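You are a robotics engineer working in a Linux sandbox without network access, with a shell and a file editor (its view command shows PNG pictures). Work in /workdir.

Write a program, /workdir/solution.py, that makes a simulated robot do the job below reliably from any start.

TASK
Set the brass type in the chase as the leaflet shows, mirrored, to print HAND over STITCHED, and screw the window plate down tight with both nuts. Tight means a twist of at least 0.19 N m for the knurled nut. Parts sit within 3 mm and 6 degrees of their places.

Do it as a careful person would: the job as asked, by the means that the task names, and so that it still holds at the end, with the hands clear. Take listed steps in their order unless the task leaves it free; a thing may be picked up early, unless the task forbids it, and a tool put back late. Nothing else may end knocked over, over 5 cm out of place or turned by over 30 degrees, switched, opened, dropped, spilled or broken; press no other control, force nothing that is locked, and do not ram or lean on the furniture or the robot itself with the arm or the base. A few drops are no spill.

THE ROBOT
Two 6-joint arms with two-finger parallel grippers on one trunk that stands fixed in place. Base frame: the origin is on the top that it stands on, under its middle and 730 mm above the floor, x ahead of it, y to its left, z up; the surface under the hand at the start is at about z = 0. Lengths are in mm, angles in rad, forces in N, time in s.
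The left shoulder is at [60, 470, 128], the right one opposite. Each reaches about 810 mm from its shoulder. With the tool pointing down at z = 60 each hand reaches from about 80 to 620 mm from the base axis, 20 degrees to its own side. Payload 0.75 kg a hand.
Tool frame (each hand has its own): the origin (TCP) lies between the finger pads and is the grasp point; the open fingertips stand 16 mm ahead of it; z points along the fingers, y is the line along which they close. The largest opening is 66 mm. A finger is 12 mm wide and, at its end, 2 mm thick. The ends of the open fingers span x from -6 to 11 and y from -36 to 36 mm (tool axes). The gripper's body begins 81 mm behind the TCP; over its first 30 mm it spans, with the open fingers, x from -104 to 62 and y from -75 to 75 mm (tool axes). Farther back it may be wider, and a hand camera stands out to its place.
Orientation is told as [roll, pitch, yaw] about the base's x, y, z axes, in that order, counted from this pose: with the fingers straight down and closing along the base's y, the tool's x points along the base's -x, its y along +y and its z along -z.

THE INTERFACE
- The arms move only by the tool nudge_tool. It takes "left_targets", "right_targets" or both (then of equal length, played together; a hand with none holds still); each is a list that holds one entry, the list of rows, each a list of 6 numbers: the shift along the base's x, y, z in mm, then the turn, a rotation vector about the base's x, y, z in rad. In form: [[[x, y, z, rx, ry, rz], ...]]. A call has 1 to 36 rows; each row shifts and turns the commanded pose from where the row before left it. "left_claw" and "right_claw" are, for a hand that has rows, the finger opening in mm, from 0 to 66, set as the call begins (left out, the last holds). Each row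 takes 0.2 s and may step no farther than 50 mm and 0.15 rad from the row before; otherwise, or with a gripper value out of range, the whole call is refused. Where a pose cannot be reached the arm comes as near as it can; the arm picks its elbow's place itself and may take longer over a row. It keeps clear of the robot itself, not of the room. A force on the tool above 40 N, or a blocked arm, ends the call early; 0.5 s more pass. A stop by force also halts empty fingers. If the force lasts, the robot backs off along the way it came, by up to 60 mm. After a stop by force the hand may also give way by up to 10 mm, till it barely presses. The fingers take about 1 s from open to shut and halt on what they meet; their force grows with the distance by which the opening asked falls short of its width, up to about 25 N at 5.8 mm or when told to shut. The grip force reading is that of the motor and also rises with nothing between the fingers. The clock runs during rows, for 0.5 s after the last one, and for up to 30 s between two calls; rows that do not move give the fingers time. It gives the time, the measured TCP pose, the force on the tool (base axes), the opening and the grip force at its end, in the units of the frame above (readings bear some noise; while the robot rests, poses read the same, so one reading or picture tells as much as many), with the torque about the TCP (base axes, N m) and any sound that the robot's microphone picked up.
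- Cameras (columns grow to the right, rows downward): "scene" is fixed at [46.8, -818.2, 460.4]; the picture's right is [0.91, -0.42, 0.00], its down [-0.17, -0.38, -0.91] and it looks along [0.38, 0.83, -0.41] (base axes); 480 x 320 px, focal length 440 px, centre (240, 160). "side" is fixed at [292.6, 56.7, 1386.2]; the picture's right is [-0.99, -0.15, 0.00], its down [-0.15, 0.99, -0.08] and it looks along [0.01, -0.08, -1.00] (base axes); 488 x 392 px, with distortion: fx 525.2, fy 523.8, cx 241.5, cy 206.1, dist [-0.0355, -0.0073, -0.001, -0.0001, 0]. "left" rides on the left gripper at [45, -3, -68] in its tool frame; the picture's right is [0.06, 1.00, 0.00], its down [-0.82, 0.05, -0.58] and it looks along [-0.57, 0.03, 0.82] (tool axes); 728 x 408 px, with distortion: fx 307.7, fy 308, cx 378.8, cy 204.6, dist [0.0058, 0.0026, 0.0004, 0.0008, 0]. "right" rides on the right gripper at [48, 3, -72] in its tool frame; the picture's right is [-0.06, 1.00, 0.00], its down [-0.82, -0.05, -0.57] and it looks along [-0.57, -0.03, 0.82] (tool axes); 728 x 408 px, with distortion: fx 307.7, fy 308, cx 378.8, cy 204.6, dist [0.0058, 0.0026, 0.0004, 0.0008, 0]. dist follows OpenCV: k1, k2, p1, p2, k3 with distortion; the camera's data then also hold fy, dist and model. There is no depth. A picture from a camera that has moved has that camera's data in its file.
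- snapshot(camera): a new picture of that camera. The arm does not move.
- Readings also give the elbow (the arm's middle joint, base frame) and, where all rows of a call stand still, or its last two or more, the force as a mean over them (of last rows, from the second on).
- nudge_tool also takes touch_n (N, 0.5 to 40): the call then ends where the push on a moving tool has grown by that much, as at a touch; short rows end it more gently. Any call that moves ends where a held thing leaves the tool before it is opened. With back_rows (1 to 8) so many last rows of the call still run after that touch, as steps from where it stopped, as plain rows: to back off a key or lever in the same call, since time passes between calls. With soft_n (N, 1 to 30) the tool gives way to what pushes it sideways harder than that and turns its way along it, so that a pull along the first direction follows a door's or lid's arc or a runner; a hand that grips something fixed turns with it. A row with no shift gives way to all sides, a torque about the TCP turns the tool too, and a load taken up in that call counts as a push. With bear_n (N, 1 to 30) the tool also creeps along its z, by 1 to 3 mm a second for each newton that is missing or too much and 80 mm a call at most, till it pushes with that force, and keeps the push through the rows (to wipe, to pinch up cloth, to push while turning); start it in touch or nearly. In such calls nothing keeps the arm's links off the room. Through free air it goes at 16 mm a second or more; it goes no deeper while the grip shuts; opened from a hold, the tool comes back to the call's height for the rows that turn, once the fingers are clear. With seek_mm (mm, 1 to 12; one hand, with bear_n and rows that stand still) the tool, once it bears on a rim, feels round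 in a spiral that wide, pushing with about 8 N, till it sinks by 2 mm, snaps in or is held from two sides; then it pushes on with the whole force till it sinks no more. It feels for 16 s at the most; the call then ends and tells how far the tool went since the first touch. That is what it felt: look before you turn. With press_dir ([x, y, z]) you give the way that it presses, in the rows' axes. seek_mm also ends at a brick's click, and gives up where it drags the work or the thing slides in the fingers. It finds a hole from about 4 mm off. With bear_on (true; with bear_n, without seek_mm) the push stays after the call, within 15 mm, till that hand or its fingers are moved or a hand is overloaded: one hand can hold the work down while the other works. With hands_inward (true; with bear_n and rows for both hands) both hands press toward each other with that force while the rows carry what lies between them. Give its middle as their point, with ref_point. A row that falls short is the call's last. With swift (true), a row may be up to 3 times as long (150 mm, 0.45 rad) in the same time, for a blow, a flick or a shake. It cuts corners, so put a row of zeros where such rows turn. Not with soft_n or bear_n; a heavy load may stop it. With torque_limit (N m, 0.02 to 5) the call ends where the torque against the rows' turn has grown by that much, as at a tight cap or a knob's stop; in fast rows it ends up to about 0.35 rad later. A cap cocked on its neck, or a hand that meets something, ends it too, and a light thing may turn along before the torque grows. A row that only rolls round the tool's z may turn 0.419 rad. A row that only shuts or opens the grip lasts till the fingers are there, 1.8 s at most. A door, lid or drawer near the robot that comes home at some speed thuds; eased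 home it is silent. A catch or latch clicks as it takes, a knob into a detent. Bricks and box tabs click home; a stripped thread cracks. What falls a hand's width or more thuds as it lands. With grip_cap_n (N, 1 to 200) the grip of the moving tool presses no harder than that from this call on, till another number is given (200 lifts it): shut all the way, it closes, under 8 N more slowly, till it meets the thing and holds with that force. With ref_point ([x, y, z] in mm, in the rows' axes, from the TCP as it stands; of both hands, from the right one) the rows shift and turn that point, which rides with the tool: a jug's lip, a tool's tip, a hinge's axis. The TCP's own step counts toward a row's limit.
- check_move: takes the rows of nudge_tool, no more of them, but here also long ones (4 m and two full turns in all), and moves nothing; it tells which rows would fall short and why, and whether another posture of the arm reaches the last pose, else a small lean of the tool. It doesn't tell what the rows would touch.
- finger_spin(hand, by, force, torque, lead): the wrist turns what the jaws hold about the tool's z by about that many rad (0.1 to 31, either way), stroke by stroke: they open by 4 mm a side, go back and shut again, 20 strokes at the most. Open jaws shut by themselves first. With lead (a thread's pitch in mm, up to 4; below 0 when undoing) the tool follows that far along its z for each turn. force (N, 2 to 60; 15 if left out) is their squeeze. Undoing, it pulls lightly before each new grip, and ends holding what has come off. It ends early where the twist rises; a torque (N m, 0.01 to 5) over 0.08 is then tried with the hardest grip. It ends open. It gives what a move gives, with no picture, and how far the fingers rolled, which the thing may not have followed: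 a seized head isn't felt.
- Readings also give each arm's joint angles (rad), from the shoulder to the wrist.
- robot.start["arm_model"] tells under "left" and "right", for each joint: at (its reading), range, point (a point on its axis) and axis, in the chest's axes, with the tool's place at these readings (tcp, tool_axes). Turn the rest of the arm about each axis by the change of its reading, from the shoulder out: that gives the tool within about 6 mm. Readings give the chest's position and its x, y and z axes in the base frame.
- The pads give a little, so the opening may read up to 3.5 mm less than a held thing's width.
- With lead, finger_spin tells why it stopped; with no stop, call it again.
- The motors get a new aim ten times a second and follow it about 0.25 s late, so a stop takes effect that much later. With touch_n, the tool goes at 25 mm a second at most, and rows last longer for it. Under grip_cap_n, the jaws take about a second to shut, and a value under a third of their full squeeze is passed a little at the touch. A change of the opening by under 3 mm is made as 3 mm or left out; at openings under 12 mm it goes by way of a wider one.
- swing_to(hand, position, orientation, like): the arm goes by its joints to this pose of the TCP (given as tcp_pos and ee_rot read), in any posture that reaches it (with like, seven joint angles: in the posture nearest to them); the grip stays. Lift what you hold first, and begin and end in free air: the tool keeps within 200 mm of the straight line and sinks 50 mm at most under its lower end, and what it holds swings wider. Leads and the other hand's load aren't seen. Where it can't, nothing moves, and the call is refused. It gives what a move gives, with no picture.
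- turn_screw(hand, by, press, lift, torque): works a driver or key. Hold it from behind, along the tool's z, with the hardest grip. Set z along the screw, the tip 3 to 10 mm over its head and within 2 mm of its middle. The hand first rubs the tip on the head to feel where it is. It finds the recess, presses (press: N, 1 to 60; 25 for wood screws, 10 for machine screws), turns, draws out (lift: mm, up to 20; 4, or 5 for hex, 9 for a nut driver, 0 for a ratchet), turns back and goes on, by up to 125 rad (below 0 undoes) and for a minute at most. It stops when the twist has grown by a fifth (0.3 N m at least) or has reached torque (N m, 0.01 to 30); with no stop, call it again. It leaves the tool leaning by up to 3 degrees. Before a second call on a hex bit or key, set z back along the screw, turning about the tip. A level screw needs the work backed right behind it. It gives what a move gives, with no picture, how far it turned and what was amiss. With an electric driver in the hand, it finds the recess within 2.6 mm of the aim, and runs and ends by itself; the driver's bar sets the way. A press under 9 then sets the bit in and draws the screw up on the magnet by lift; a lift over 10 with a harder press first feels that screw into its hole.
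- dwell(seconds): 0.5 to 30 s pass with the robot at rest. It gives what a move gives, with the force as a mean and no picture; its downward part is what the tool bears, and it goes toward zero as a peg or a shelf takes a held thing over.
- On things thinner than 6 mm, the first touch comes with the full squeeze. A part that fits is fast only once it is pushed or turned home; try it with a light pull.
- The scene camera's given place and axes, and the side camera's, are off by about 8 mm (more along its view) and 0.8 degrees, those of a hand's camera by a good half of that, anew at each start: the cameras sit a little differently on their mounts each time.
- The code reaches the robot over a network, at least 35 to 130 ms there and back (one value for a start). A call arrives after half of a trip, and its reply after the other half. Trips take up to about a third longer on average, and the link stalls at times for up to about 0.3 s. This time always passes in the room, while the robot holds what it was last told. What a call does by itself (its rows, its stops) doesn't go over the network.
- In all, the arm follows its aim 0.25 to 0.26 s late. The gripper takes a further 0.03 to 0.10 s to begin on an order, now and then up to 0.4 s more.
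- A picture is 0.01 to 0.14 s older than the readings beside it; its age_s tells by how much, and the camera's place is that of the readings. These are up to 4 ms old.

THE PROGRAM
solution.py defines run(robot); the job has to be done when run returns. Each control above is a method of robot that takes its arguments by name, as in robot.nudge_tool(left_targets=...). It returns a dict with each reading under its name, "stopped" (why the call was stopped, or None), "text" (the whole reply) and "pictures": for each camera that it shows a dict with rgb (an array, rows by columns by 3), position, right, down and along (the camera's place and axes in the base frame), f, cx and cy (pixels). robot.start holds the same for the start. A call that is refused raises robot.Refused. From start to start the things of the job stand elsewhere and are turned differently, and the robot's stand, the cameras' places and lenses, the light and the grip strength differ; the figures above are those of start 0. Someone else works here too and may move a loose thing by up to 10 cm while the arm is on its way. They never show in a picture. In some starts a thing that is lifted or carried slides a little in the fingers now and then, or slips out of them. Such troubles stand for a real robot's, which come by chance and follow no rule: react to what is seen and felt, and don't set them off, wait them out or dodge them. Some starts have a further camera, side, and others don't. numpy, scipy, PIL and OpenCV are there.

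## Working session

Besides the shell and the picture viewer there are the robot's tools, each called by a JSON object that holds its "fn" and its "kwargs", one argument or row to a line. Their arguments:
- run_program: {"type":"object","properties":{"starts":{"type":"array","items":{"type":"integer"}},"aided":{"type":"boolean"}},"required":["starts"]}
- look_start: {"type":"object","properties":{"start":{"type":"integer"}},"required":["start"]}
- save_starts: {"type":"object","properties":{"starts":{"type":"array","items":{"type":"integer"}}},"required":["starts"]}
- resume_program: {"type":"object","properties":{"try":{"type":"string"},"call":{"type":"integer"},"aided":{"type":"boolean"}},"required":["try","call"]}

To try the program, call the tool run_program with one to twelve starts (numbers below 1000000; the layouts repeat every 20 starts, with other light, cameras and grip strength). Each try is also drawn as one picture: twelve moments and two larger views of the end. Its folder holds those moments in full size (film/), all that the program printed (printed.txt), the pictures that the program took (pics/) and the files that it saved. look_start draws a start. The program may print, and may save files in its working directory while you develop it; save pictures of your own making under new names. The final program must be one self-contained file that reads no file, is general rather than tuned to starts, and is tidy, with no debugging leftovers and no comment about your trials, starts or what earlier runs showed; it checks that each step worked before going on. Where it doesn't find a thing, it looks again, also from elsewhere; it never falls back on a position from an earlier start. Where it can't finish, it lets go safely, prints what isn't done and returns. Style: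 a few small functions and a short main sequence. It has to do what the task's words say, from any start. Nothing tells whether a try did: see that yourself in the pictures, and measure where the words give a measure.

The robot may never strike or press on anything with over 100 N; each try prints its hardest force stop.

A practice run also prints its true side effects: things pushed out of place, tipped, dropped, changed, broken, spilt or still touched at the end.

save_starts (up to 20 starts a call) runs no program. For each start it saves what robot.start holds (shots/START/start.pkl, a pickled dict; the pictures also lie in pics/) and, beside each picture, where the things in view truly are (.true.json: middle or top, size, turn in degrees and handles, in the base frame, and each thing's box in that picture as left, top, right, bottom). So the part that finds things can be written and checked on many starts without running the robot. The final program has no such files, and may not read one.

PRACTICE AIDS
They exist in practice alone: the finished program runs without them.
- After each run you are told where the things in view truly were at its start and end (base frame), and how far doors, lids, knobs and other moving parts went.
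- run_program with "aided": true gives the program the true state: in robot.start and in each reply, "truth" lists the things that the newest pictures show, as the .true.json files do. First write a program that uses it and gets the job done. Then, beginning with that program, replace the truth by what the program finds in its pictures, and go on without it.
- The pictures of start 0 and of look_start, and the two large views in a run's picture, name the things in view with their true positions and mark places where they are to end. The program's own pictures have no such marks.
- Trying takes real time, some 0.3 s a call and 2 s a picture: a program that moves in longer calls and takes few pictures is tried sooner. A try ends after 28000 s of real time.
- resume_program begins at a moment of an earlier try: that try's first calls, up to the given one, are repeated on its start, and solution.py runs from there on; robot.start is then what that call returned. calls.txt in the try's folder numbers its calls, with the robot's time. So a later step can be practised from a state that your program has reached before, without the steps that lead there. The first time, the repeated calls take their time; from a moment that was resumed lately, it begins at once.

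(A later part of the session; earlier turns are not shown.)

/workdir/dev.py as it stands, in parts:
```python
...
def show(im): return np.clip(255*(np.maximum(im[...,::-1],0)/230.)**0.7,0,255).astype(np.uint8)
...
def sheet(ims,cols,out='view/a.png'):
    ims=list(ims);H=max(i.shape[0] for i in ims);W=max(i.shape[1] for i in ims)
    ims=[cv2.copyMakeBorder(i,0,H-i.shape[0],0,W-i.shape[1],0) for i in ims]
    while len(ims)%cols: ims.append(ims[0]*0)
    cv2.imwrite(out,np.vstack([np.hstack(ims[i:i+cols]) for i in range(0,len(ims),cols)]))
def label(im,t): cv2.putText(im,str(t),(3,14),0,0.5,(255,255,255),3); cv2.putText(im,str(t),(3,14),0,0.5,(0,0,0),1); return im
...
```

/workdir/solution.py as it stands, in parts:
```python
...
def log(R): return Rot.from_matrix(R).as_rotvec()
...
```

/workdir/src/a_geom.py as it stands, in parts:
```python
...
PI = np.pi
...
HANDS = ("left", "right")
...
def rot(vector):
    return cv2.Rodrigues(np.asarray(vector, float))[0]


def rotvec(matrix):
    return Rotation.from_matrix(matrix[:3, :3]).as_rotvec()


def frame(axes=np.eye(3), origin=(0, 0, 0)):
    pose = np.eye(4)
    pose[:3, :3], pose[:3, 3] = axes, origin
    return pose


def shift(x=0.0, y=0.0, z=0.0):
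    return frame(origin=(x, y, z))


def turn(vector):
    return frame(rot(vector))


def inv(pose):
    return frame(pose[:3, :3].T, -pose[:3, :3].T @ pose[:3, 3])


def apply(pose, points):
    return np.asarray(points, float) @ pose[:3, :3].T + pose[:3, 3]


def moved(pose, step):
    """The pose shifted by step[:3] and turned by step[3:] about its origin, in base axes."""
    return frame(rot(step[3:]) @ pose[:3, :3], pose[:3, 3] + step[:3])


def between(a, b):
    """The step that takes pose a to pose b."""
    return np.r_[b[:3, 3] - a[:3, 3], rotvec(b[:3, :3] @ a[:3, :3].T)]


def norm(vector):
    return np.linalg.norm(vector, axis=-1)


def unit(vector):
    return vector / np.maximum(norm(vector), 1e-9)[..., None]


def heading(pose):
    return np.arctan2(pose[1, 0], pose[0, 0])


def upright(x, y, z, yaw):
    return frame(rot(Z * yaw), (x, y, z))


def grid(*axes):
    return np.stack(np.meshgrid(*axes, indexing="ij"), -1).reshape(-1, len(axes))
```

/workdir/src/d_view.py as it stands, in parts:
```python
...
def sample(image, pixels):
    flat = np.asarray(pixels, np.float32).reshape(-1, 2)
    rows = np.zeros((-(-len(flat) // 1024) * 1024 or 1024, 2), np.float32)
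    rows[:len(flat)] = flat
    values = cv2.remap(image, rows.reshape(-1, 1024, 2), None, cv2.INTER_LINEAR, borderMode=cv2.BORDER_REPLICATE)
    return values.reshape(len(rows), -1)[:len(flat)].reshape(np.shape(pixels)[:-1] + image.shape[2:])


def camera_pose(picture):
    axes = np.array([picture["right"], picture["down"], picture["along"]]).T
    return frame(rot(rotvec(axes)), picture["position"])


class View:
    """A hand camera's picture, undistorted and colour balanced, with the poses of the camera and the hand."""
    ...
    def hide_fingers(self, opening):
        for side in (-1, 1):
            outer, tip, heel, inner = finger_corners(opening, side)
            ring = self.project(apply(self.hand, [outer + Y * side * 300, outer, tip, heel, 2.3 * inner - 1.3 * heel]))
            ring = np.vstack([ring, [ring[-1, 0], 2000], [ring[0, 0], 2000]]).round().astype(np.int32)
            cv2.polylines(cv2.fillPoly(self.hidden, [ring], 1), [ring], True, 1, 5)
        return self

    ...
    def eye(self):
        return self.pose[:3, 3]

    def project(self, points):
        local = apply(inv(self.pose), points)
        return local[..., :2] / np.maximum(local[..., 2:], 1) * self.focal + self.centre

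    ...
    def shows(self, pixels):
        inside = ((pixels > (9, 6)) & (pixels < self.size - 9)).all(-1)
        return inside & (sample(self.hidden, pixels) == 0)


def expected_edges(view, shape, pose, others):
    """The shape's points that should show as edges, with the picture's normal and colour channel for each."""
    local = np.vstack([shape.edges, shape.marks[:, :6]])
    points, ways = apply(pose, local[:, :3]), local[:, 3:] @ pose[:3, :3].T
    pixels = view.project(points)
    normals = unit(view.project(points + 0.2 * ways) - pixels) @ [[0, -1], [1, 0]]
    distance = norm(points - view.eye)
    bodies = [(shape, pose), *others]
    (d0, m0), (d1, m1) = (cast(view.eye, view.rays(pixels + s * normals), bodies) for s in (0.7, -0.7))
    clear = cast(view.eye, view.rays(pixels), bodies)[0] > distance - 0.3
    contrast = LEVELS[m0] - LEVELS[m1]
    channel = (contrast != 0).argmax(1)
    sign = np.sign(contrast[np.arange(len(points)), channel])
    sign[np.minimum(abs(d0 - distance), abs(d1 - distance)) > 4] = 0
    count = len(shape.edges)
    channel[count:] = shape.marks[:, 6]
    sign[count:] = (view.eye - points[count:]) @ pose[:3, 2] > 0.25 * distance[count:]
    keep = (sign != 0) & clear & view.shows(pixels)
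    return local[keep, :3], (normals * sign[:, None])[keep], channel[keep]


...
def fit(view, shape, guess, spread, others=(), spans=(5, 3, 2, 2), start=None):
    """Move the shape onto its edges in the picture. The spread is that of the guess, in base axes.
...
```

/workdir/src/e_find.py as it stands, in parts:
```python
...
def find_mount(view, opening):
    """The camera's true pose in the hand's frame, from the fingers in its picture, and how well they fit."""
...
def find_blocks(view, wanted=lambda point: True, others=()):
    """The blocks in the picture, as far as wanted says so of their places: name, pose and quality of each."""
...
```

View /workdir/view/a.png

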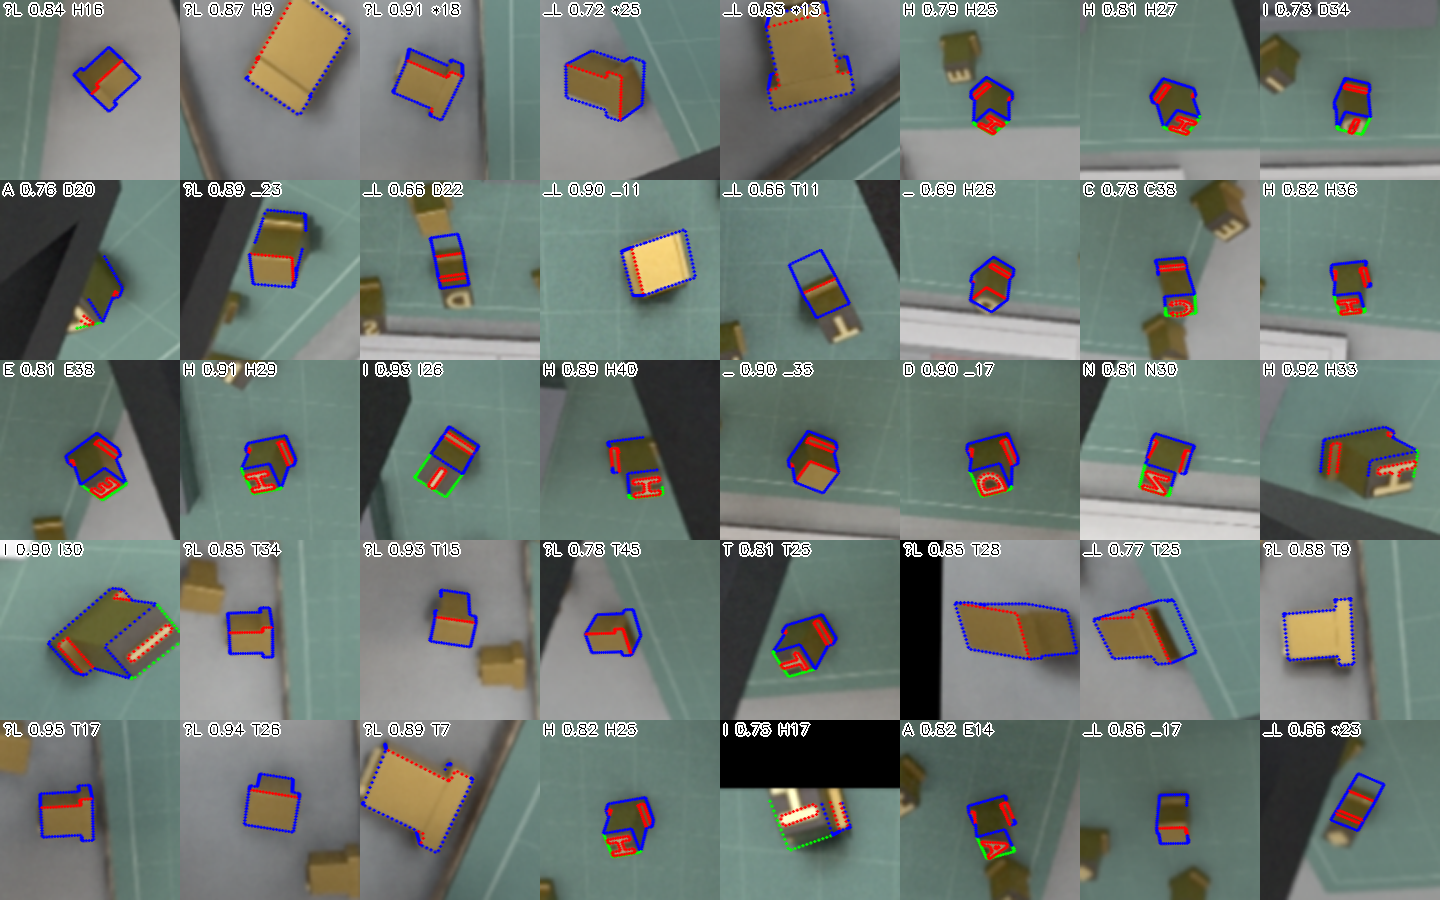

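```bash
cd /workdir && cat > src/f_arm.py <<'EOF'


# ---------------------------------------------------------------- the arms

class Arm:
    """One arm. Its poses are the hand's: level when the fingers point down, x away from the camera, z up."""

    USED = [0, 1, 3, 4, 5, 6]

    def __init__(self, robot, hand):
        self.robot, self.hand, self.side = robot, hand, 1 if hand == "left" else -1
        model = robot.start["arm_model"][hand]
        chest = frame(np.transpose(robot.start["chest axes"]), robot.start["chest position"])
        self.at, self.ranges = np.array(model["at"])[self.USED], np.array(model["range"])[self.USED]
        self.points = apply(chest, model["point"])[self.USED]
        self.axes = unit(np.array(model["axis"])[self.USED] @ chest[:3, :3].T)
        self.home = chest @ frame(rot(rotvec(np.transpose(model["tool_axes"]))), model["tcp"]) @ turn(Y * PI)
        self.read(robot.start)
        self.mount = self.given_mount = inv(self.pose) @ camera_pose(robot.start["pictures"][hand])
        self.aim, self.plan, self.way = self.pose, self.joints, np.zeros(6)

    def read(self, reply):
        self.reply, self.opening = reply, reply[self.hand + "_opening"]
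        axes = Rotation.from_euler("xyz", reply[self.hand + "_ee_rot"]).as_matrix()
        self.pose = frame(axes, reply[self.hand + "_tcp_pos"])
        self.joints = self.solve(self.pose, np.array(reply[self.hand + "_joint angles"])[self.USED])

    def forward(self, joints):
        """The hand's pose at these joint angles, and its Jacobian."""
        pose, axes, points = np.eye(4), [], []
        for axis, point, angle in zip(self.axes, self.points, joints - self.at):
            axes.append(pose[:3, :3] @ axis)
            points.append(apply(pose, point))
            spin = rot(axis * angle)
            pose = pose @ frame(spin, point - spin @ point)
        pose = pose @ self.home
        return pose, np.c_[np.cross(axes, pose[:3, 3] - points), axes].T

    def solve(self, pose, near=None):
        """Joint angles for the pose: close to those given, or else with the elbow up and the wrist unwound."""
        if near is None:
            out = pose[:2, 3] + 200 * pose[:2, 2] - self.points[0, :2]
            bearing, first = (np.arctan2(v[1], v[0]) for v in (out, self.home[:2, 3] - self.points[0, :2]))
            near = np.array([self.at[0] + first - bearing, 0.3, 1.2, 0, 1.6, 0])
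            near[5] = wrap(heading(pose) - heading(self.forward(near)[0]))
        joints, weights = np.array(near, float), np.array([1, 1, 1, 200, 200, 200])
        for _ in range(30):
            reached, jacobian = self.forward(joints)
            error, jacobian = between(reached, pose) * weights, jacobian * weights[:, None]
            if norm(error) < 0.002:
                break
            step = np.linalg.solve(jacobian.T @ jacobian + 4 * np.eye(6), jacobian.T @ error)
            joints += step * min(1, 0.4 / abs(step).max())
        return joints

    def reaches(self, pose):
        """Whether the pose can be reached with room to spare in every joint."""
        joints = self.solve(pose)
        room = np.minimum(joints - self.ranges[:, 0], self.ranges[:, 1] - joints)
        return norm(between(self.forward(joints)[0], pose)[:3]) < 1 and (room > [.1, .1, .4, .1, .08, .2]).all()

    def lag(self, joints, way):
        """How far friction and weight leave each joint behind its aim when it moves that way."""
        reach = abs(self.forward(joints)[1][2, 1])
        return np.where(way > 0, [4, 0, 3, 3, 4, 4], [-3, -0.095 * reach, -17, -3, -5, -4]) / 1000

    def route(self, joints, goal, pace):
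        """Joint angles along a straight line to the goal, the wrist turning the way that it has room for."""
        start, end = self.forward(joints)[0], self.solve(goal)
        count = int(max(norm(goal[:3, 3] - start[:3, 3]) / pace, abs(end - joints)[3:].max() / 0.14)) + 1
        for share in np.arange(1, count + 1) / count:
            blend = joints + share * (end - joints)
            place = start[:3, 3] + share * (goal[:3, 3] - start[:3, 3])
            yield self.solve(frame(self.forward(blend)[0][:3, :3], place), blend)

    def push(self, *goals, pace=10, opening=None):
        """Go on from the last goal, whether or not something has held the hand back."""
        lag, aims = self.solve(self.aim, self.plan) - self.plan, []
        for goal in goals:
            for joints in list(self.route(self.plan, goal, pace)):
                step = joints - self.plan
                way = np.where(abs(step) > 0.001, np.sign(step), self.way)
                fresh = (way != self.way) | (abs(step) > 0.02)
                lag = np.where(fresh, self.lag(joints, way), lag)
                if not aims and (fresh & (abs(step) < 0.02))[1:3].any():
                    aims.append(self.forward(self.plan + lag)[0])
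                aims.append(self.forward(joints + lag)[0])
                self.plan, self.way = joints, way
        self.send(aims, opening)

    def go(self, *goals, pace=45, opening=None):
        """Move through free air from where the hand is."""
        self.plan = self.joints
        self.push(*goals, pace=pace, opening=opening)

    def settle(self, goal, within=1.0, tries=4):
        for _ in range(tries):
            if norm(between(self.pose, goal) * [1, 1, 0.6, 40, 40, 70]) < within:
                break
            self.go(goal)

    def relax(self):
        """Aim at where the hand is, so that it presses on nothing and stays put when it lets go."""
        self.plan, self.way = self.joints, np.zeros(6)
        self.send([self.forward(self.joints + (self.lag(self.joints, 1) + self.lag(self.joints, -1)) / 2)[0]])

    def send(self, aims, opening=None):
        rows = []
        for aim in aims:
            step = between(self.aim, aim)
            count = int(max(norm(step[:3]) / 49, norm(step[3:]) / 0.148)) + 1
            rows += [(step / count).tolist()] * count
            self.aim = aim
        claw = {} if opening is None else {self.hand + "_claw": opening}
        for first in range(0, len(rows), 36):
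            self.read(self.robot.nudge_tool(**{self.hand + "_targets": [rows[first:first + 36]]}, **claw))

    def grip(self, opening):
        self.send([self.aim] * 2, opening)

    def swing(self, goal):
        """Go by the joints, which also makes the aim known again."""
        angles = Rotation.from_matrix(goal[:3, :3]).as_euler("xyz").tolist()
        self.plan, self.way, self.aim = self.solve(goal), np.zeros(6), goal
        like = np.insert(self.plan, 2, 0).tolist()
        self.read(self.robot.swing_to(hand=self.hand, position=goal[:3, 3].tolist(), orientation=angles, like=like))

    def view(self, picture):
        return View(picture, camera_pose(picture) @ inv(self.given_mount), self.mount)

    def look(self):
        return self.view(self.robot.snapshot(camera=self.hand)["pictures"][self.hand]).hide_fingers(self.opening)
EOF
python3 - <<'EOF'
p='/workdir/src/a_geom.py'; s=open(p).read()
s=s.replace("def upright(","def wrap(angle, period=2 * PI):\n    return (angle + period / 2) % period - period / 2\n\n\ndef upright(")
open(p,'w').write(s)
p='/workdir/src/d_view.py'; s=open(p).read()
s=s.replace("def expected_edges(view, shape, pose, others):","def expected_edges(view, shape, pose, others, hidden_too=False):").replace("keep = (sign != 0) & clear & view.shows(pixels)","keep = (sign != 0) & clear & (view.shows(pixels) | hidden_too)")
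s+='''

def search(view, shape, guess, reach, step, turns=(0,), others=()):
    """The pose, within reach of the guess along the base's axes and at one of the turns, with the best edges."""
    local, normals, channel = expected_edges(view, shape, guess, others, hidden_too=True)
    shifts = grid(*[np.linspace(-r, r, 2 * round(r / step) + 1) for r in reach])
    near = norm(np.maximum(abs(view.project(apply(guess, local)) - view.size / 2) - view.size / 2, 0)) < 3 * max(reach)
    some = np.flatnonzero(near)[::near.sum() // 200 + 1]
    blur = 0.5 * step * view.focal[0] / norm(guess[:3, 3] - view.eye)
    colours, best = cv2.GaussianBlur(view.rgb, (0, 0), blur), (0, guess)
    for angle in turns if len(some) else ():
        pose = moved(guess, np.r_[0, 0, 0, 0, 0, angle])
        pixels = view.project(apply(pose, local[some]) + shifts[:, None])
        rise = sample(colours, pixels + 1.3 * blur * normals[some]) - sample(colours, pixels - 1.3 * blur * normals[some])
        score = (np.clip((rise * CHANNELS[channel[some]]).sum(-1), -6, 12) * view.shows(pixels)).sum(1)
        if score.max() > best[0]:
            best = score.max(), shift(*shifts[score.argmax()]) @ pose
    return best[1]
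'''
open(p,'w').write(s)
EOF
cat > log.py <<'EOF'


import pickle as _pk, time as _time
np.set_printoptions(precision=2, suppress=True, linewidth=190)
LOG = []
_look = Arm.look
def _logged_look(self, tag=""):
    pic = self.robot.snapshot(camera=self.hand)["pictures"][self.hand]
    v = self.view(pic).hide_fingers(self.opening)
    import sys
    f = sys._getframe(1)
    LOG.append(dict(pic={**pic, "rgb": cv2.imencode(".png", pic["rgb"])[1]}, hand=v.hand, mount=self.mount, op=self.opening, h=self.hand, tag=tag or f.f_code.co_name, t=self.reply["time"]))
    v.n = len(LOG) - 1
    return v
Arm.look = _logged_look
def save():
    _pk.dump(LOG, open("log.pkl", "wb"))
def d6(a, b):
    """b in the frame of a: mm, degrees"""
    m = inv(a) @ b
    return np.r_[m[:3, 3], np.degrees(rotvec(m))]
EOF
cat >> dev.py <<'EOF'
def d6(a,b):
    m=inv(a)@b; return np.r_[m[:3,3],np.degrees(rotvec(m))]
class Views:
    def __init__(s,run): s.L=pickle.load(open(glob.glob(f'/workdir/runs/{run}*/log.pkl')[0],'rb'))
    def __len__(s): return len(s.L)
    def __getitem__(s,i):
        l=s.L[i]; v=View({**l['pic'],'rgb':cv2.imdecode(l['pic']['rgb'],1)},l['hand'],l['mount']).hide_fingers(l['op']); v.tag=l['tag']; v.h=l['h']; v.op=l['op']; v.l=l; return v
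EOF
cat > e1.py <<'EOF'


def run(robot):
    try: main(robot)
    finally: save()

def main(robot):
    arms = L, R = [Arm(robot, h) for h in HANDS]
    for a in arms:
        a.mount, q = find_mount(a.view(robot.start["pictures"][a.hand]), a.opening); print(a.mount[:3, 3], q)
    T = robot.start["truth"]; ch = [t for t in T if "chase" in t["name"]][0]
    C = upright(*ch["centre"][:2], 28, np.radians(ch["yaw"]))
    R.swing(upright(230, -380, 250, 0)); L.swing(upright(250, 200, 250, 0))
    for x, y, z, p in [(100, 200, 280, .2), (120, 60, 280, .3), (250, 60, 280, .3), (150, 40, 130, .3), (150, 140, 100, .3), (130, -40, 110, .3), (200, 60, 100, 0)]:
        L.go(shift(x, y, z) @ turn(Y * p)); L.look("plate")
    L.go(shift(0, 0, 150) @ C @ turn(Z * PI / 2) @ shift(-20)); v = L.look("chase")
    C = search(v, CHASE, C, (24, 24, 6), 3, np.radians([-6, -3, 0, 3, 6])); C, q, n = fit(v, CHASE, C, [20, 20, 20, .06, .06, .1], spans=(8, 5, 3, 2, 2)); print("chase", d6(np.eye(4), C), q, n)
    blocks = sorted([t for t in T if "letter" in t["name"] and t["centre"][1] > 50 and not t["tilt"]], key=lambda t: t["centre"][0])
    for k, t in enumerate(blocks[:3]):
        name = t["name"][7].upper(); B = upright(*t["centre"][:2], 15, np.radians(t["yaw"]))
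        hold = shift(0.8, 0, 28.5)
        if not L.reaches(B @ hold) or not L.reaches(shift(z=70) @ B @ hold): print("skip", name); continue
        L.go(shift(z=70) @ B @ hold @ shift(-10), opening=34); v = L.look("far")
        F = [f for f in find_blocks(v) if f[0] == name and norm(f[1][:2, 3] - B[:2, 3]) < 40]
        P = F[0][1]
        if P[:3, 0] @ B[:3, 0] < 0: P = P @ turn(Z * PI)
        print(name, "far", d6(B, P), F[0][2]); B = P
        for up in (30, 16):
            L.go(shift(z=up) @ B @ hold); L.settle(shift(z=up) @ B @ hold, 1.5, 2); v = L.look("near")
            P, q, n = fit(v, BLOCKS[name], search(v, BLOCKS[name], B, (6, 6, 3), 1.5), LOOSE); print("  near", d6(B, P), q, n, "hand", d6(P @ hold, v.hand)); B = P
        L.go(B @ hold, pace=10); L.settle(B @ hold, 1.0, 3); v = L.look("at")
        P, q, n = fit(v, BLOCKS[name], B, LOOSE); print("  at", d6(B, P), q, n, "hand", d6(P @ hold, v.hand))
        L.grip(0); print("  op", L.opening, L.reply["left_finger_force"]); v = L.look("shut")
        L.go(shift(z=55) @ L.pose); print("  op", L.opening); v = L.look("held")
        P, q, n = fit(v, BLOCKS[name], search(v, BLOCKS[name], v.hand @ inv(hold), (3, 3, 3), 1), [3, 3, 3, .05, .05, .05]); held = inv(v.hand) @ P; print("  held", d6(hold @ held, np.eye(4)), q, n)
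        slot = shift(8 - 15 * k, 17.75, -5)
        tilt = turn(-X * 0.12)
        def where(dx, dy, dz, tl=tilt): return C @ slot @ shift(dx, dy, dz) @ tl @ inv(held)
        def see(tag):
            nonlocal C, held
            v = L.look(tag); P, q1, n1 = fit(v, BLOCKS[name], v.hand @ held, [1, 1, 1, .03, .03, .03], spans=(3, 2, 2)); held = inv(v.hand) @ P
            g = search(v, CHASE, C, (6, 6, 3), 1.5, np.radians([-1.5, 0, 1.5]), [(BLOCKS[name], P)]) if tag in ("high",) else C
            C, q, n = fit(v, CHASE, g, [3, 3, 3, .02, .02, .02], [(BLOCKS[name], P)])
            print("  ", tag, "block in slot", d6(C @ slot, P), "q %.2f %d %.2f %d" % (q, n, q1, n1), "C", d6(np.eye(4), C), "F", np.array(L.reply["left_wrist_force"]))
        L.go(where(-4, -2, 55)); see("high")
        L.go(where(-4, -2, 25)); see("high")
        L.go(where(-4, -2, 11)); L.settle(where(-4, -2, 11)); see("low")
        L.settle(where(-4, -2, 11)); see("low")
        L.go(where(-4, -2, 0), pace=4); see("down")
        L.push(where(-4, 6, -2), pace=3); see("swept")
        L.push(where(-4, 1, -3, np.eye(4)), pace=3); see("straight")
        L.push(where(6, 0, -1, np.eye(4)), pace=3); see("slid")
        L.relax(); see("relaxed")
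        L.grip(24); L.look("open")
        L.go(shift(z=55) @ L.pose, pace=15); L.look("after")
EOF
cat > build.sh <<'EOF'
#!/bin/bash
# build.sh [extra files]: concatenates the sources
cd /workdir; cat src/[a-w]_*.py "$@" > solution.py; python3 -m py_compile solution.py && wc -l solution.py
EOF
chmod +x build.sh; ./build.sh log.py e1.py; cat > t3.py <<'EOF'
from dev import *
class R: start=pickle.load(open('shots/1/start.pkl','rb'))
a=Arm(R,'left'); b=Arm(R,'right')
for arm in(a,b):
  print(arm.joints,d6(arm.pose,arm.forward(np.array(R.start[arm.hand+'_joint angles'])[Arm.USED])[0]))
  t=time.time()
  for p in (upright(250,46,50,-1.57),upright(250,46,50,2.5),upright(400,0,50,0),shift(100,200*arm.side,280)@turn(Y*.2)): print(arm.solve(p),arm.reaches(p))
  print(time.time()-t)
print([(t['name'],t['centre'],t['yaw']) for t in R.start['truth']] if 'truth' in R.start else open(glob.glob('shots/1/pics/*side.true.json')[0]).read()[:300])
EOF
python3 t3.py
```

```text
673 solution.py
[ 0.93  0.42  0.99 -0.    1.75  0.92] [-0.53 -0.23 -0.13  0.04  0.07  0.07]
[ 1.15  0.47  1.51 -0.    1.17 -0.42] True
[ 1.15  0.47  1.51 -0.    1.16 -2.63] True
[0.94 0.96 0.61 0.   1.57 0.94] True
[ 1.28 -0.25  1.68  0.2   1.77  1.32] True
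0.012122869491577148
[0.87 0.12 1.42 0.   1.61 0.87] [ 0.19 -0.38 -0.2  -0.06 -0.07 -0.1 ]
[ 1.22  0.78  0.95  0.    1.41 -3.5 ] False
[ 1.22  0.78  0.95 -0.    1.41  5.  ] False
[0.94 0.96 0.61 0.   1.57 0.94] True
[ 1.28 -0.25  1.68  0.2   1.77  1.32] True
0.017641305923461914
{"time_s": 0.0, "things": [{"name": "type chase", "centre": [300.0, -4.0, 29.0], "size": [235.0, 76.0, 28.0], "yaw": -90.0, "tilt": 0, "foot_top_z": [15.0, 43.0], "box": [145, 164, 267, 215]}, {"name": "letter a block", "centre": [414.0, 265.0, 27.0], "size": [15.0, 20.0, 23.0], "yaw": 107.0, "tilt"
```

```bash
cd /workdir && python3 - <<'EOF'
p='/workdir/src/f_arm.py'; s=open(p).read()
s=s.replace("self.at[0] + first - bearing,","self.at[0] + (bearing - first) * self.axes[0, 2],")
s=s.replace("            near[5] = wrap(heading(pose) - heading(self.forward(near)[0]))\n","            reached, jacobian = self.forward(near)\n            near[5] = wrap(heading(pose) - heading(reached)) * np.sign(jacobian[5, 5])\n")
open(p,'w').write(s)
EOF
python3 t3.py | head -12; ./build.sh log.py e1.py
```

```text
[ 0.93  0.42  0.99 -0.    1.75  0.92] [-0.53 -0.23 -0.13  0.04  0.07  0.07]
[ 1.15  0.47  1.51 -0.    1.17 -0.42] True
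[ 1.15  0.47  1.51 -0.    1.16 -2.63] True
[0.94 0.96 0.61 0.   1.57 0.94] True
[ 1.28 -0.25  1.68  0.2   1.77  1.32] True
0.014450788497924805
[0.87 0.12 1.42 0.   1.61 0.87] [ 0.19 -0.38 -0.2  -0.06 -0.07 -0.1 ]
[1.22 0.78 0.95 0.   1.41 2.79] True
[ 1.22  0.78  0.95 -0.    1.41 -1.28] True
[0.94 0.96 0.61 0.   1.57 0.94] True
[ 1.28 -0.25  1.68  0.2   1.77  1.32] True
0.014215707778930664
674 solution.py
```

{"fn": "run_program", "kwargs": {
  "starts": [1],
  "aided": true
}}

```text
start 1: the program ran to its end; ended at 127 s after 142 calls; force stops 0; side effects: none; picture: runs/007_start1/film.png
truly, at the start (base frame, mm): type chase middle [300.0, -4.0, 29.0], turned -90.0 degrees; letter a block middle [414.0, 265.0, 27.0], turned 107.0 degrees; letter c block middle [242.0, 284.0, 27.0], turned -156.0 degrees; letter d block middle [374.0, -6.0, 27.0], turned 148.0 degrees; letter d block middle [258.0, 191.0, 27.0], turned 98.0 degrees; letter e block middle [413.0, 301.0, 27.0], turned 127.0 degrees; letter h block middle [294.0, 218.0, 27.0], turned 82.0 degrees; letter h block middle [376.0, -46.0, 27.0], turned -68.0 degrees; letter i block middle [294.0, 151.0, 27.0], turned 131.0 degrees; letter n block middle [422.0, -223.0, 27.0], turned -173.0 degrees; letter s block middle [428.0, -170.0, 27.0], turned -23.0 degrees; letter t block middle [293.0, -275.0, 27.0], turned -15.0 degrees; letter t block middle [365.0, -310.0, 27.0], turned -113.0 degrees; blank spacing block middle [350.0, -214.0, 25.0], turned 33.0 degrees; blank spacing block middle [372.0, -168.0, 25.0], turned 114.0 degrees; lozenge block middle [378.0, -269.0, 27.0], turned 139.0 degrees
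truly, at the end (base frame, mm): type chase middle [301.0, -4.0, 29.0], turned -90.0 degrees; letter a block middle [414.0, 265.0, 27.0], turned 107.0 degrees; letter c block middle [319.0, -18.0, 37.0], turned -90.0 degrees; letter d block middle [374.0, -6.0, 27.0], turned 148.0 degrees; letter d block middle [319.0, -3.0, 37.0], turned -90.0 degrees; letter e block middle [413.0, 301.0, 27.0], turned 127.0 degrees; letter h block middle [319.0, 13.0, 37.0], turned -90.0 degrees; letter h block middle [376.0, -46.0, 27.0], turned -68.0 degrees; letter i block middle [294.0, 151.0, 27.0], turned 131.0 degrees; letter n block middle [422.0, -223.0, 27.0], turned -173.0 degrees; letter s block middle [428.0, -170.0, 27.0], turned -23.0 degrees; letter t block middle [293.0, -275.0, 27.0], turned -15.0 degrees; letter t block middle [365.0, -310.0, 27.0], turned -113.0 degrees; blank spacing block middle [350.0, -214.0, 25.0], turned 33.0 degrees; blank spacing block middle [372.0, -168.0, 25.0], turned 114.0 degrees; lozenge block middle [378.0, -269.0, 27.0], turned 139.0 degrees
[-5.39 -2.73 -0.72 -8.06  0.19 -0.24] q 0.65 191 0.79 73 C [297.95  -6.13  32.07   0.61  -0.05 -89.5 ] F [ 3.1 -1.9 17.2]
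   swept block in slot [ 2.4  -1.04 -4.18 -8.09 -0.66 -0.25] q 0.61 173 0.81 74 C [298.19  -6.    32.24   0.64  -0.04 -89.52] F [-12.6  11.3   2.9]
   straight block in slot [-3.35  0.42 -4.56  0.46  0.42 -0.29] q 0.69 172 0.79 73 C [297.79  -6.47  32.22   0.06   0.01 -89.49] F [ 3.3 -7.9 -0.4]
   slid block in slot [ 6.98  0.32 -4.48 -0.04  0.23  0.07] q 0.69 161 0.77 71 C [297.5   -7.2   32.14  -0.16   0.2  -89.56] F [-4.4  7.3 -1.6]
   relaxed block in slot [ 7.5   0.56 -1.35  0.56  0.22  0.07] q 0.64 150 0.82 75 C [297.52  -7.6   32.04  -0.49   0.37 -89.51] F [-4.7  6.5 -2. ]
H far [-1.06 -0.51 -3.96 -0.86 -0.4   1.9 ] 0.9261462729317802
  near [ 0.18  0.63  1.21 -0.06  0.14 -1.  ] 0.9371428571428572 164 hand [ 2.06 -0.36 28.16  0.23 -0.39  0.67]
  near [-0.39  0.07  0.7   0.04 -0.25  0.62] 0.9314285714285714 163 hand [-1.7  -2.77 18.3  -0.63  0.49 -0.85]
  at [ 0.07  0.65  0.01  0.08  0.15 -0.17] 0.8505747126436781 148 hand [-1.34 -2.97  1.78 -0.57  0.34  0.06]
  op 12.9 29.2
  op 12.9
  held [-1.97 -0.2   2.64 -0.21 -0.09 -0.01] 0.9368421052631579 89
   high block in slot [-2.08 -1.9  50.45 -7.06 -0.94  0.01] q 0.75 255 0.81 77 C [298.89  -6.76  32.34   0.34   0.79 -89.62] F [-4.1  7.1 -2.1]
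   high block in slot [-2.06  0.85 28.18 -6.15  0.49 -0.07] q 0.68 208 0.79 74 C [298.72  -7.22  30.86  -0.05   0.43 -89.43] F [ 0.4 -1.4  0.5]
   low block in slot [-2.96  0.21  7.5  -7.45  0.71 -0.15] q 0.67 194 0.84 79 C [297.88  -6.68  31.52   0.15   0.11 -89.21] F [ 4.7 -7.9  0.3]
   low block in slot [-3.62 -3.09 11.37 -7.37 -0.39 -0.39] q 0.68 209 0.80 75 C [298.36  -6.83  31.17   0.34   0.05 -89.38] F [ 3.9 -7.7 -0.5]
   down block in slot [-4.12 -3.08 -0.41 -8.62  0.21 -0.64] q 0.63 196 0.79 75 C [298.27  -7.1   31.36   0.54  -0.14 -89.34] F [ 2.4 -2.1 16. ]
   swept block in slot [-0.23 -0.58 -3.5  -8.14 -0.03  0.16] q 0.67 190 0.83 78 C [298.45  -7.21  31.04   0.4   -0.03 -89.5 ] F [-11.3   8.    2.6]
   straight block in slot [-3.31  0.58 -3.97  0.05  0.4  -0.3 ] q 0.67 181 0.77 73 C [298.42  -7.27  31.8    0.18  -0.16 -89.55] F [ 2.9 -7.3 -0.8]
   slid block in slot [ 6.24  0.57 -4.5  -0.38  0.39  0.2 ] q 0.63 166 0.87 83 C [298.46  -7.72  31.83   0.26  -0.2  -89.6 ] F [-3.6  6.7 -0.9]
   relaxed block in slot [ 6.53  0.54 -1.99 -0.4   0.33 -0.26] q 0.65 170 0.77 72 C [298.19  -8.17  31.69   0.03   0.05 -89.54] F [-5.3  5.8 -3.2]
```

```bash
cd /workdir && head -42 runs/007_start1/printed.txt; cat > v2.py <<'EOF'
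from dev import *
import sys
V=Views(sys.argv[1]); idx=eval(sys.argv[2]); cols=int(sys.argv[3]); y1=int(sys.argv[4]) if len(sys.argv)>4 else 408; sc=float(sys.argv[5]) if len(sys.argv)>5 else 1
x0,x1=(int(sys.argv[6]),int(sys.argv[7])) if len(sys.argv)>6 else (0,728)
sheet([label(cv2.resize(show(V[i].rgb)[:y1,x0:x1],None,fx=sc,fy=sc,interpolation=cv2.INTER_AREA if sc<1 else cv2.INTER_CUBIC),f'{i} {V.L[i]["tag"]}') for i in idx],cols)
EOF
python3 v2.py 007 "range(8)" 2
```

```text
[-47.02  -0.66  67.29] 0.9878048780487805
[-47.49   3.37  70.55] 0.9878048780487805
chase [299.64  -9.09  31.93   0.31  -1.26 -88.98] 0.819672131147541 650
C far [ 3.33  1.2  -5.04  0.26 -1.81  0.81] 0.8777845188786713
  near [ 0.56  0.71  0.62  0.01  1.38 -0.71] 0.8662420382165605 136 hand [-1.1  -1.17 29.27 -0.11 -1.39  0.46]
  near [ 0.07 -0.06  1.4  -0.02 -0.11  0.31] 0.8717948717948718 136 hand [ 0.12 -0.45 14.46  0.12  0.11 -0.29]
  at [ 0.31  0.06  0.63  0.1   0.09 -0.21] 0.8846153846153846 138 hand [ 0.74  0.34 -0.33 -0.01  0.07 -0.08]
  op 12.9 29.2
  op 12.9
  held [ 0.86  0.   -0.93  0.45 -0.42  0.17] 0.8875 71
   high block in slot [ 0.02 -0.61 50.78 -6.16 -0.64 -0.26] q 0.70 210 0.79 67 C [298.45  -5.04  33.32   0.21  -0.48 -88.98] F [-5.   8.8 -2.9]
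   high block in slot [-6.31 -0.07 24.8  -6.56 -0.3   0.68] q 0.73 209 0.71 60 C [297.65  -5.85  31.11   0.63   0.38 -89.48] F [ 0.1 -0.5  1.9]
   low block in slot [-3.86 -2.5  10.9  -6.69  0.6  -0.09] q 0.68 181 0.72 61 C [297.47  -6.43  32.45   0.45   0.19 -89.56] F [ 5.6 -9.5 -1.3]
   low block in slot [-3.57 -2.64 10.79 -6.79  0.42 -0.39] q 0.68 178 0.72 61 C [297.59  -6.3   32.57   0.52   0.18 -89.57] F [ 5.6 -9.5 -1.3]
   down block in slot [-1.81 -3.66  3.87 -6.95 -0.15 -0.31] q 0.70 174 0.71 61 C [297.66  -6.49  31.63   0.51   0.25 -89.53] F [ 5.1 -8.6 -0.6]
   swept block in slot [-1.62 -0.86 -2.82 -7.56  0.44 -0.09] q 0.61 141 0.73 62 C [297.56  -7.05  31.64  -0.13   0.48 -89.48] F [-9.2 10.3  1. ]
   straight block in slot [-3.35  0.57 -3.64  0.02  0.55 -0.95] q 0.63 142 0.65 56 C [297.09  -7.45  31.95   0.06  -0.13 -89.27] F [ 4.6 -7.7 -0.7]
   slid block in slot [ 6.88  0.09 -3.78 -0.29  0.53  0.1 ] q 0.70 150 0.66 56 C [296.89  -7.54  31.84   0.04  -0.05 -89.28] F [-4.3  8.9 -1.1]
   relaxed block in slot [ 7.4   0.44 -3.48  0.27  0.39 -0.67] q 0.66 138 0.69 59 C [296.92  -7.87  31.62  -0.5    0.31 -89.35] F [ 2.6 -3.6  0.8]
D far [-0.41  0.73 -4.68 -0.66 -0.15  1.77] 0.8962274795038658
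  near [-0.99  0.84  2.24 -0.11  0.37 -1.52] 0.9473684210526315 162 hand [ 1.33  0.24 26.72  0.02 -0.56  1.57]
  near [ 0.25  0.11 -0.17 -0.16 -0.53  0.65] 0.9176470588235294 156 hand [ 0.29  0.14 15.01  0.2   0.31 -0.23]
  at [ 0.23  0.4   0.62  0.07  0.19 -0.09] 0.8529411764705882 145 hand [ 0.67  0.   -1.37 -0.18 -0.06 -0.07]
  op 12.9 29.1
  op 12.9
  held [ 0.51 -0.18 -1.34 -0.09 -0.48  0.18] 0.8297872340425532 78
   high block in slot [-2.02 -3.12 48.24 -6.91 -0.49  0.47] q 0.73 235 0.81 75 C [298.43  -6.35  32.74   0.32   0.52 -89.44] F [-4.7  8.4 -1.9]
   high block in slot [-3.39 -0.91 23.31 -7.24  0.51 -0.42] q 0.69 187 0.76 71 C [298.19  -6.31  31.11   0.38   0.38 -89.53] F [ 1.4 -0.5  2. ]
   low block in slot [-2.15 -1.54  8.03 -7.14  0.43 -0.26] q 0.70 208 0.80 75 C [297.97  -6.13  32.38   0.46   0.14 -89.47] F [ 3.8 -7.5 -2. ]
   low block in slot [-3.53 -2.74 11.03 -7.14 -0.03 -0.27] q 0.66 193 0.82 77 C [297.95  -5.77  32.58   0.63  -0.02 -89.49] F [ 5.  -7.9  0.3]
   down block in slot [-5.39 -2.73 -0.72 -8.06  0.19 -0.24] q 0.65 191 0.79 73 C [297.95  -6.13  32.07   0.61  -0.05 -89.5 ] F [ 3.1 -1.9 17.2]
   swept block in slot [ 2.4  -1.04 -4.18 -8.09 -0.66 -0.25] q 0.61 173 0.81 74 C [298.19  -6.    32.24   0.64  -0.04 -89.52] F [-12.6  11.3   2.9]
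   straight block in slot [-3.35  0.42 -4.56  0.46  0.42 -0.29] q 0.69 172 0.79 73 C [297.79  -6.47  32.22   0.06   0.01 -89.49] F [ 3.3 -7.9 -0.4]
   slid block in slot [ 6.98  0.32 -4.48 -0.04  0.23  0.07] q 0.69 161 0.77 71 C [297.5   -7.2   32.14  -0.16   0.2  -89.56] F [-4.4  7.3 -1.6]
   relaxed block in slot [ 7.5   0.56 -1.35  0.56  0.22  0.07] q 0.64 150 0.82 75 C [297.52  -7.6   32.04  -0.49   0.37 -89.51] F [-4.7  6.5 -2. ]
H far [-1.06 -0.51 -3.96 -0.86 -0.4   1.9 ] 0.9261462729317802
  near [ 0.18  0.63  1.21 -0.06  0.14 -1.  ] 0.9371428571428572 164 hand [ 2.06 -0.36 28.16  0.23 -0.39  0.67]
  near [-0.39  0.07  0.7   0.04 -0.25  0.62] 0.9314285714285714 163 hand [-1.7  -2.77 18.3  -0.63  0.49 -0.85]
  at [ 0.07  0.65  0.01  0.08  0.15 -0.17] 0.8505747126436781 148 hand [-1.34 -2.97  1.78 -0.57  0.34  0.06]
  op 12.9 29.2
  op 12.9
  held [-1.97 -0.2   2.64 -0.21 -0.09 -0.01] 0.9368421052631579 89
```

View /workdir/view/a.png

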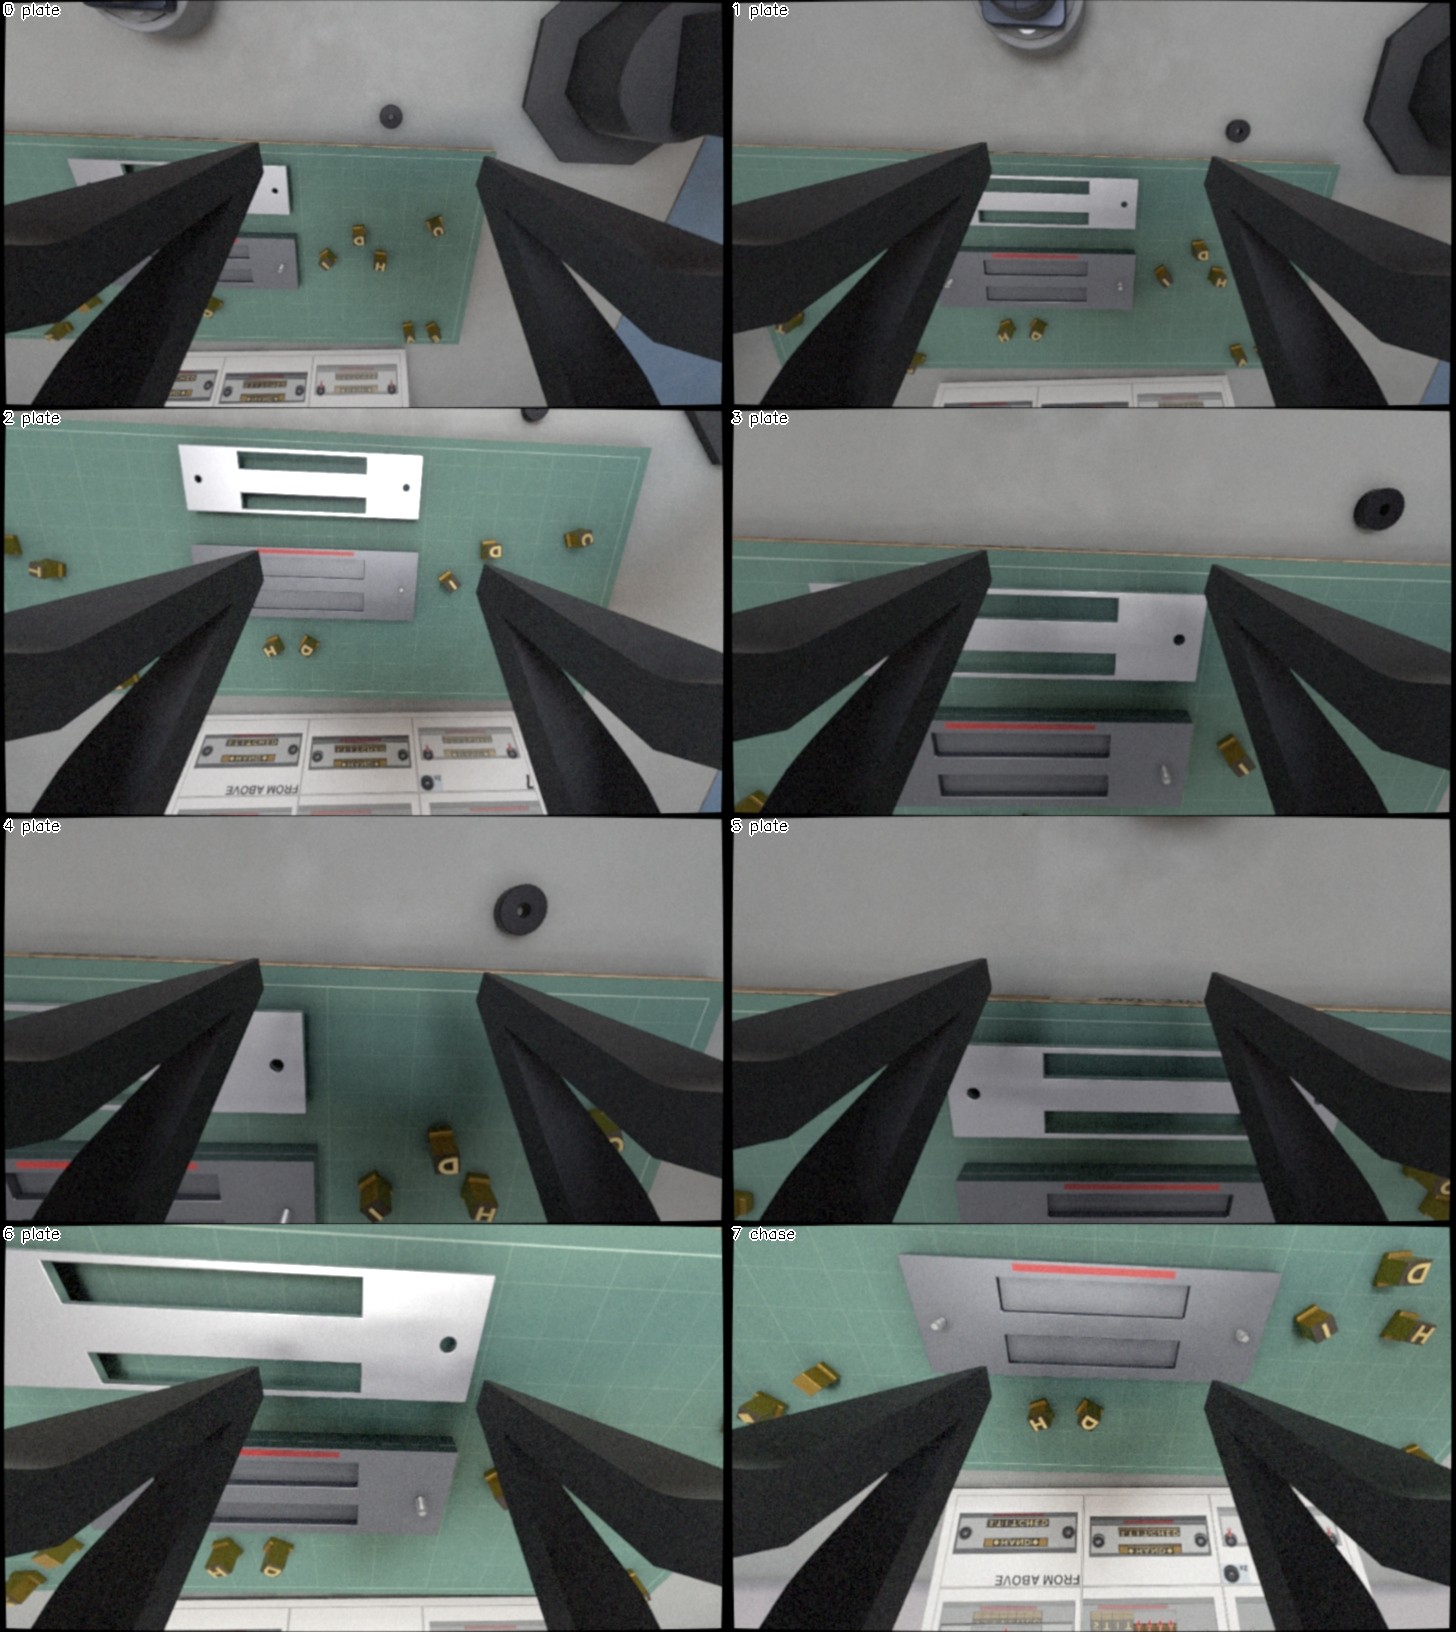

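```bash
cd /workdir && python3 v2.py 007 "[42,44,45,47,48,50,52,53,55,56,58,59]" 3 260 1 120 630; python3 -c "
from dev import *
print([(i,l['tag']) for i,l in enumerate(Views('007').L)][40:])"
```

```text
[(40, 'open'), (41, 'after'), (42, 'far'), (43, 'near'), (44, 'near'), (45, 'at'), (46, 'shut'), (47, 'held'), (48, 'high'), (49, 'high'), (50, 'low'), (51, 'low'), (52, 'down'), (53, 'swept'), (54, 'straight'), (55, 'slid'), (56, 'relaxed'), (57, 'open'), (58, 'after')]Traceback (most recent call last):
  File "/workdir/v2.py", line 5, in <module>
    sheet([label(cv2.resize(show(V[i].rgb)[:y1,x0:x1],None,fx=sc,fy=sc,interpolation=cv2.INTER_AREA if sc<1 else cv2.INTER_CUBIC),f'{i} {V.L[i]["tag"]}') for i in idx],cols)
                                 ~^^^
  File "/workdir/dev.py", line 39, in __getitem__
    l=s.L[i]; v=View({**l['pic'],'rgb':cv2.imdecode(l['pic']['rgb'],1)},l['hand'],l['mount']).hide_fingers(l['op']); v.tag=l['tag']; v.h=l['h']; v.op=l['op']; v.l=l; return v
      ~~~^^^
IndexError: list index out of range
```

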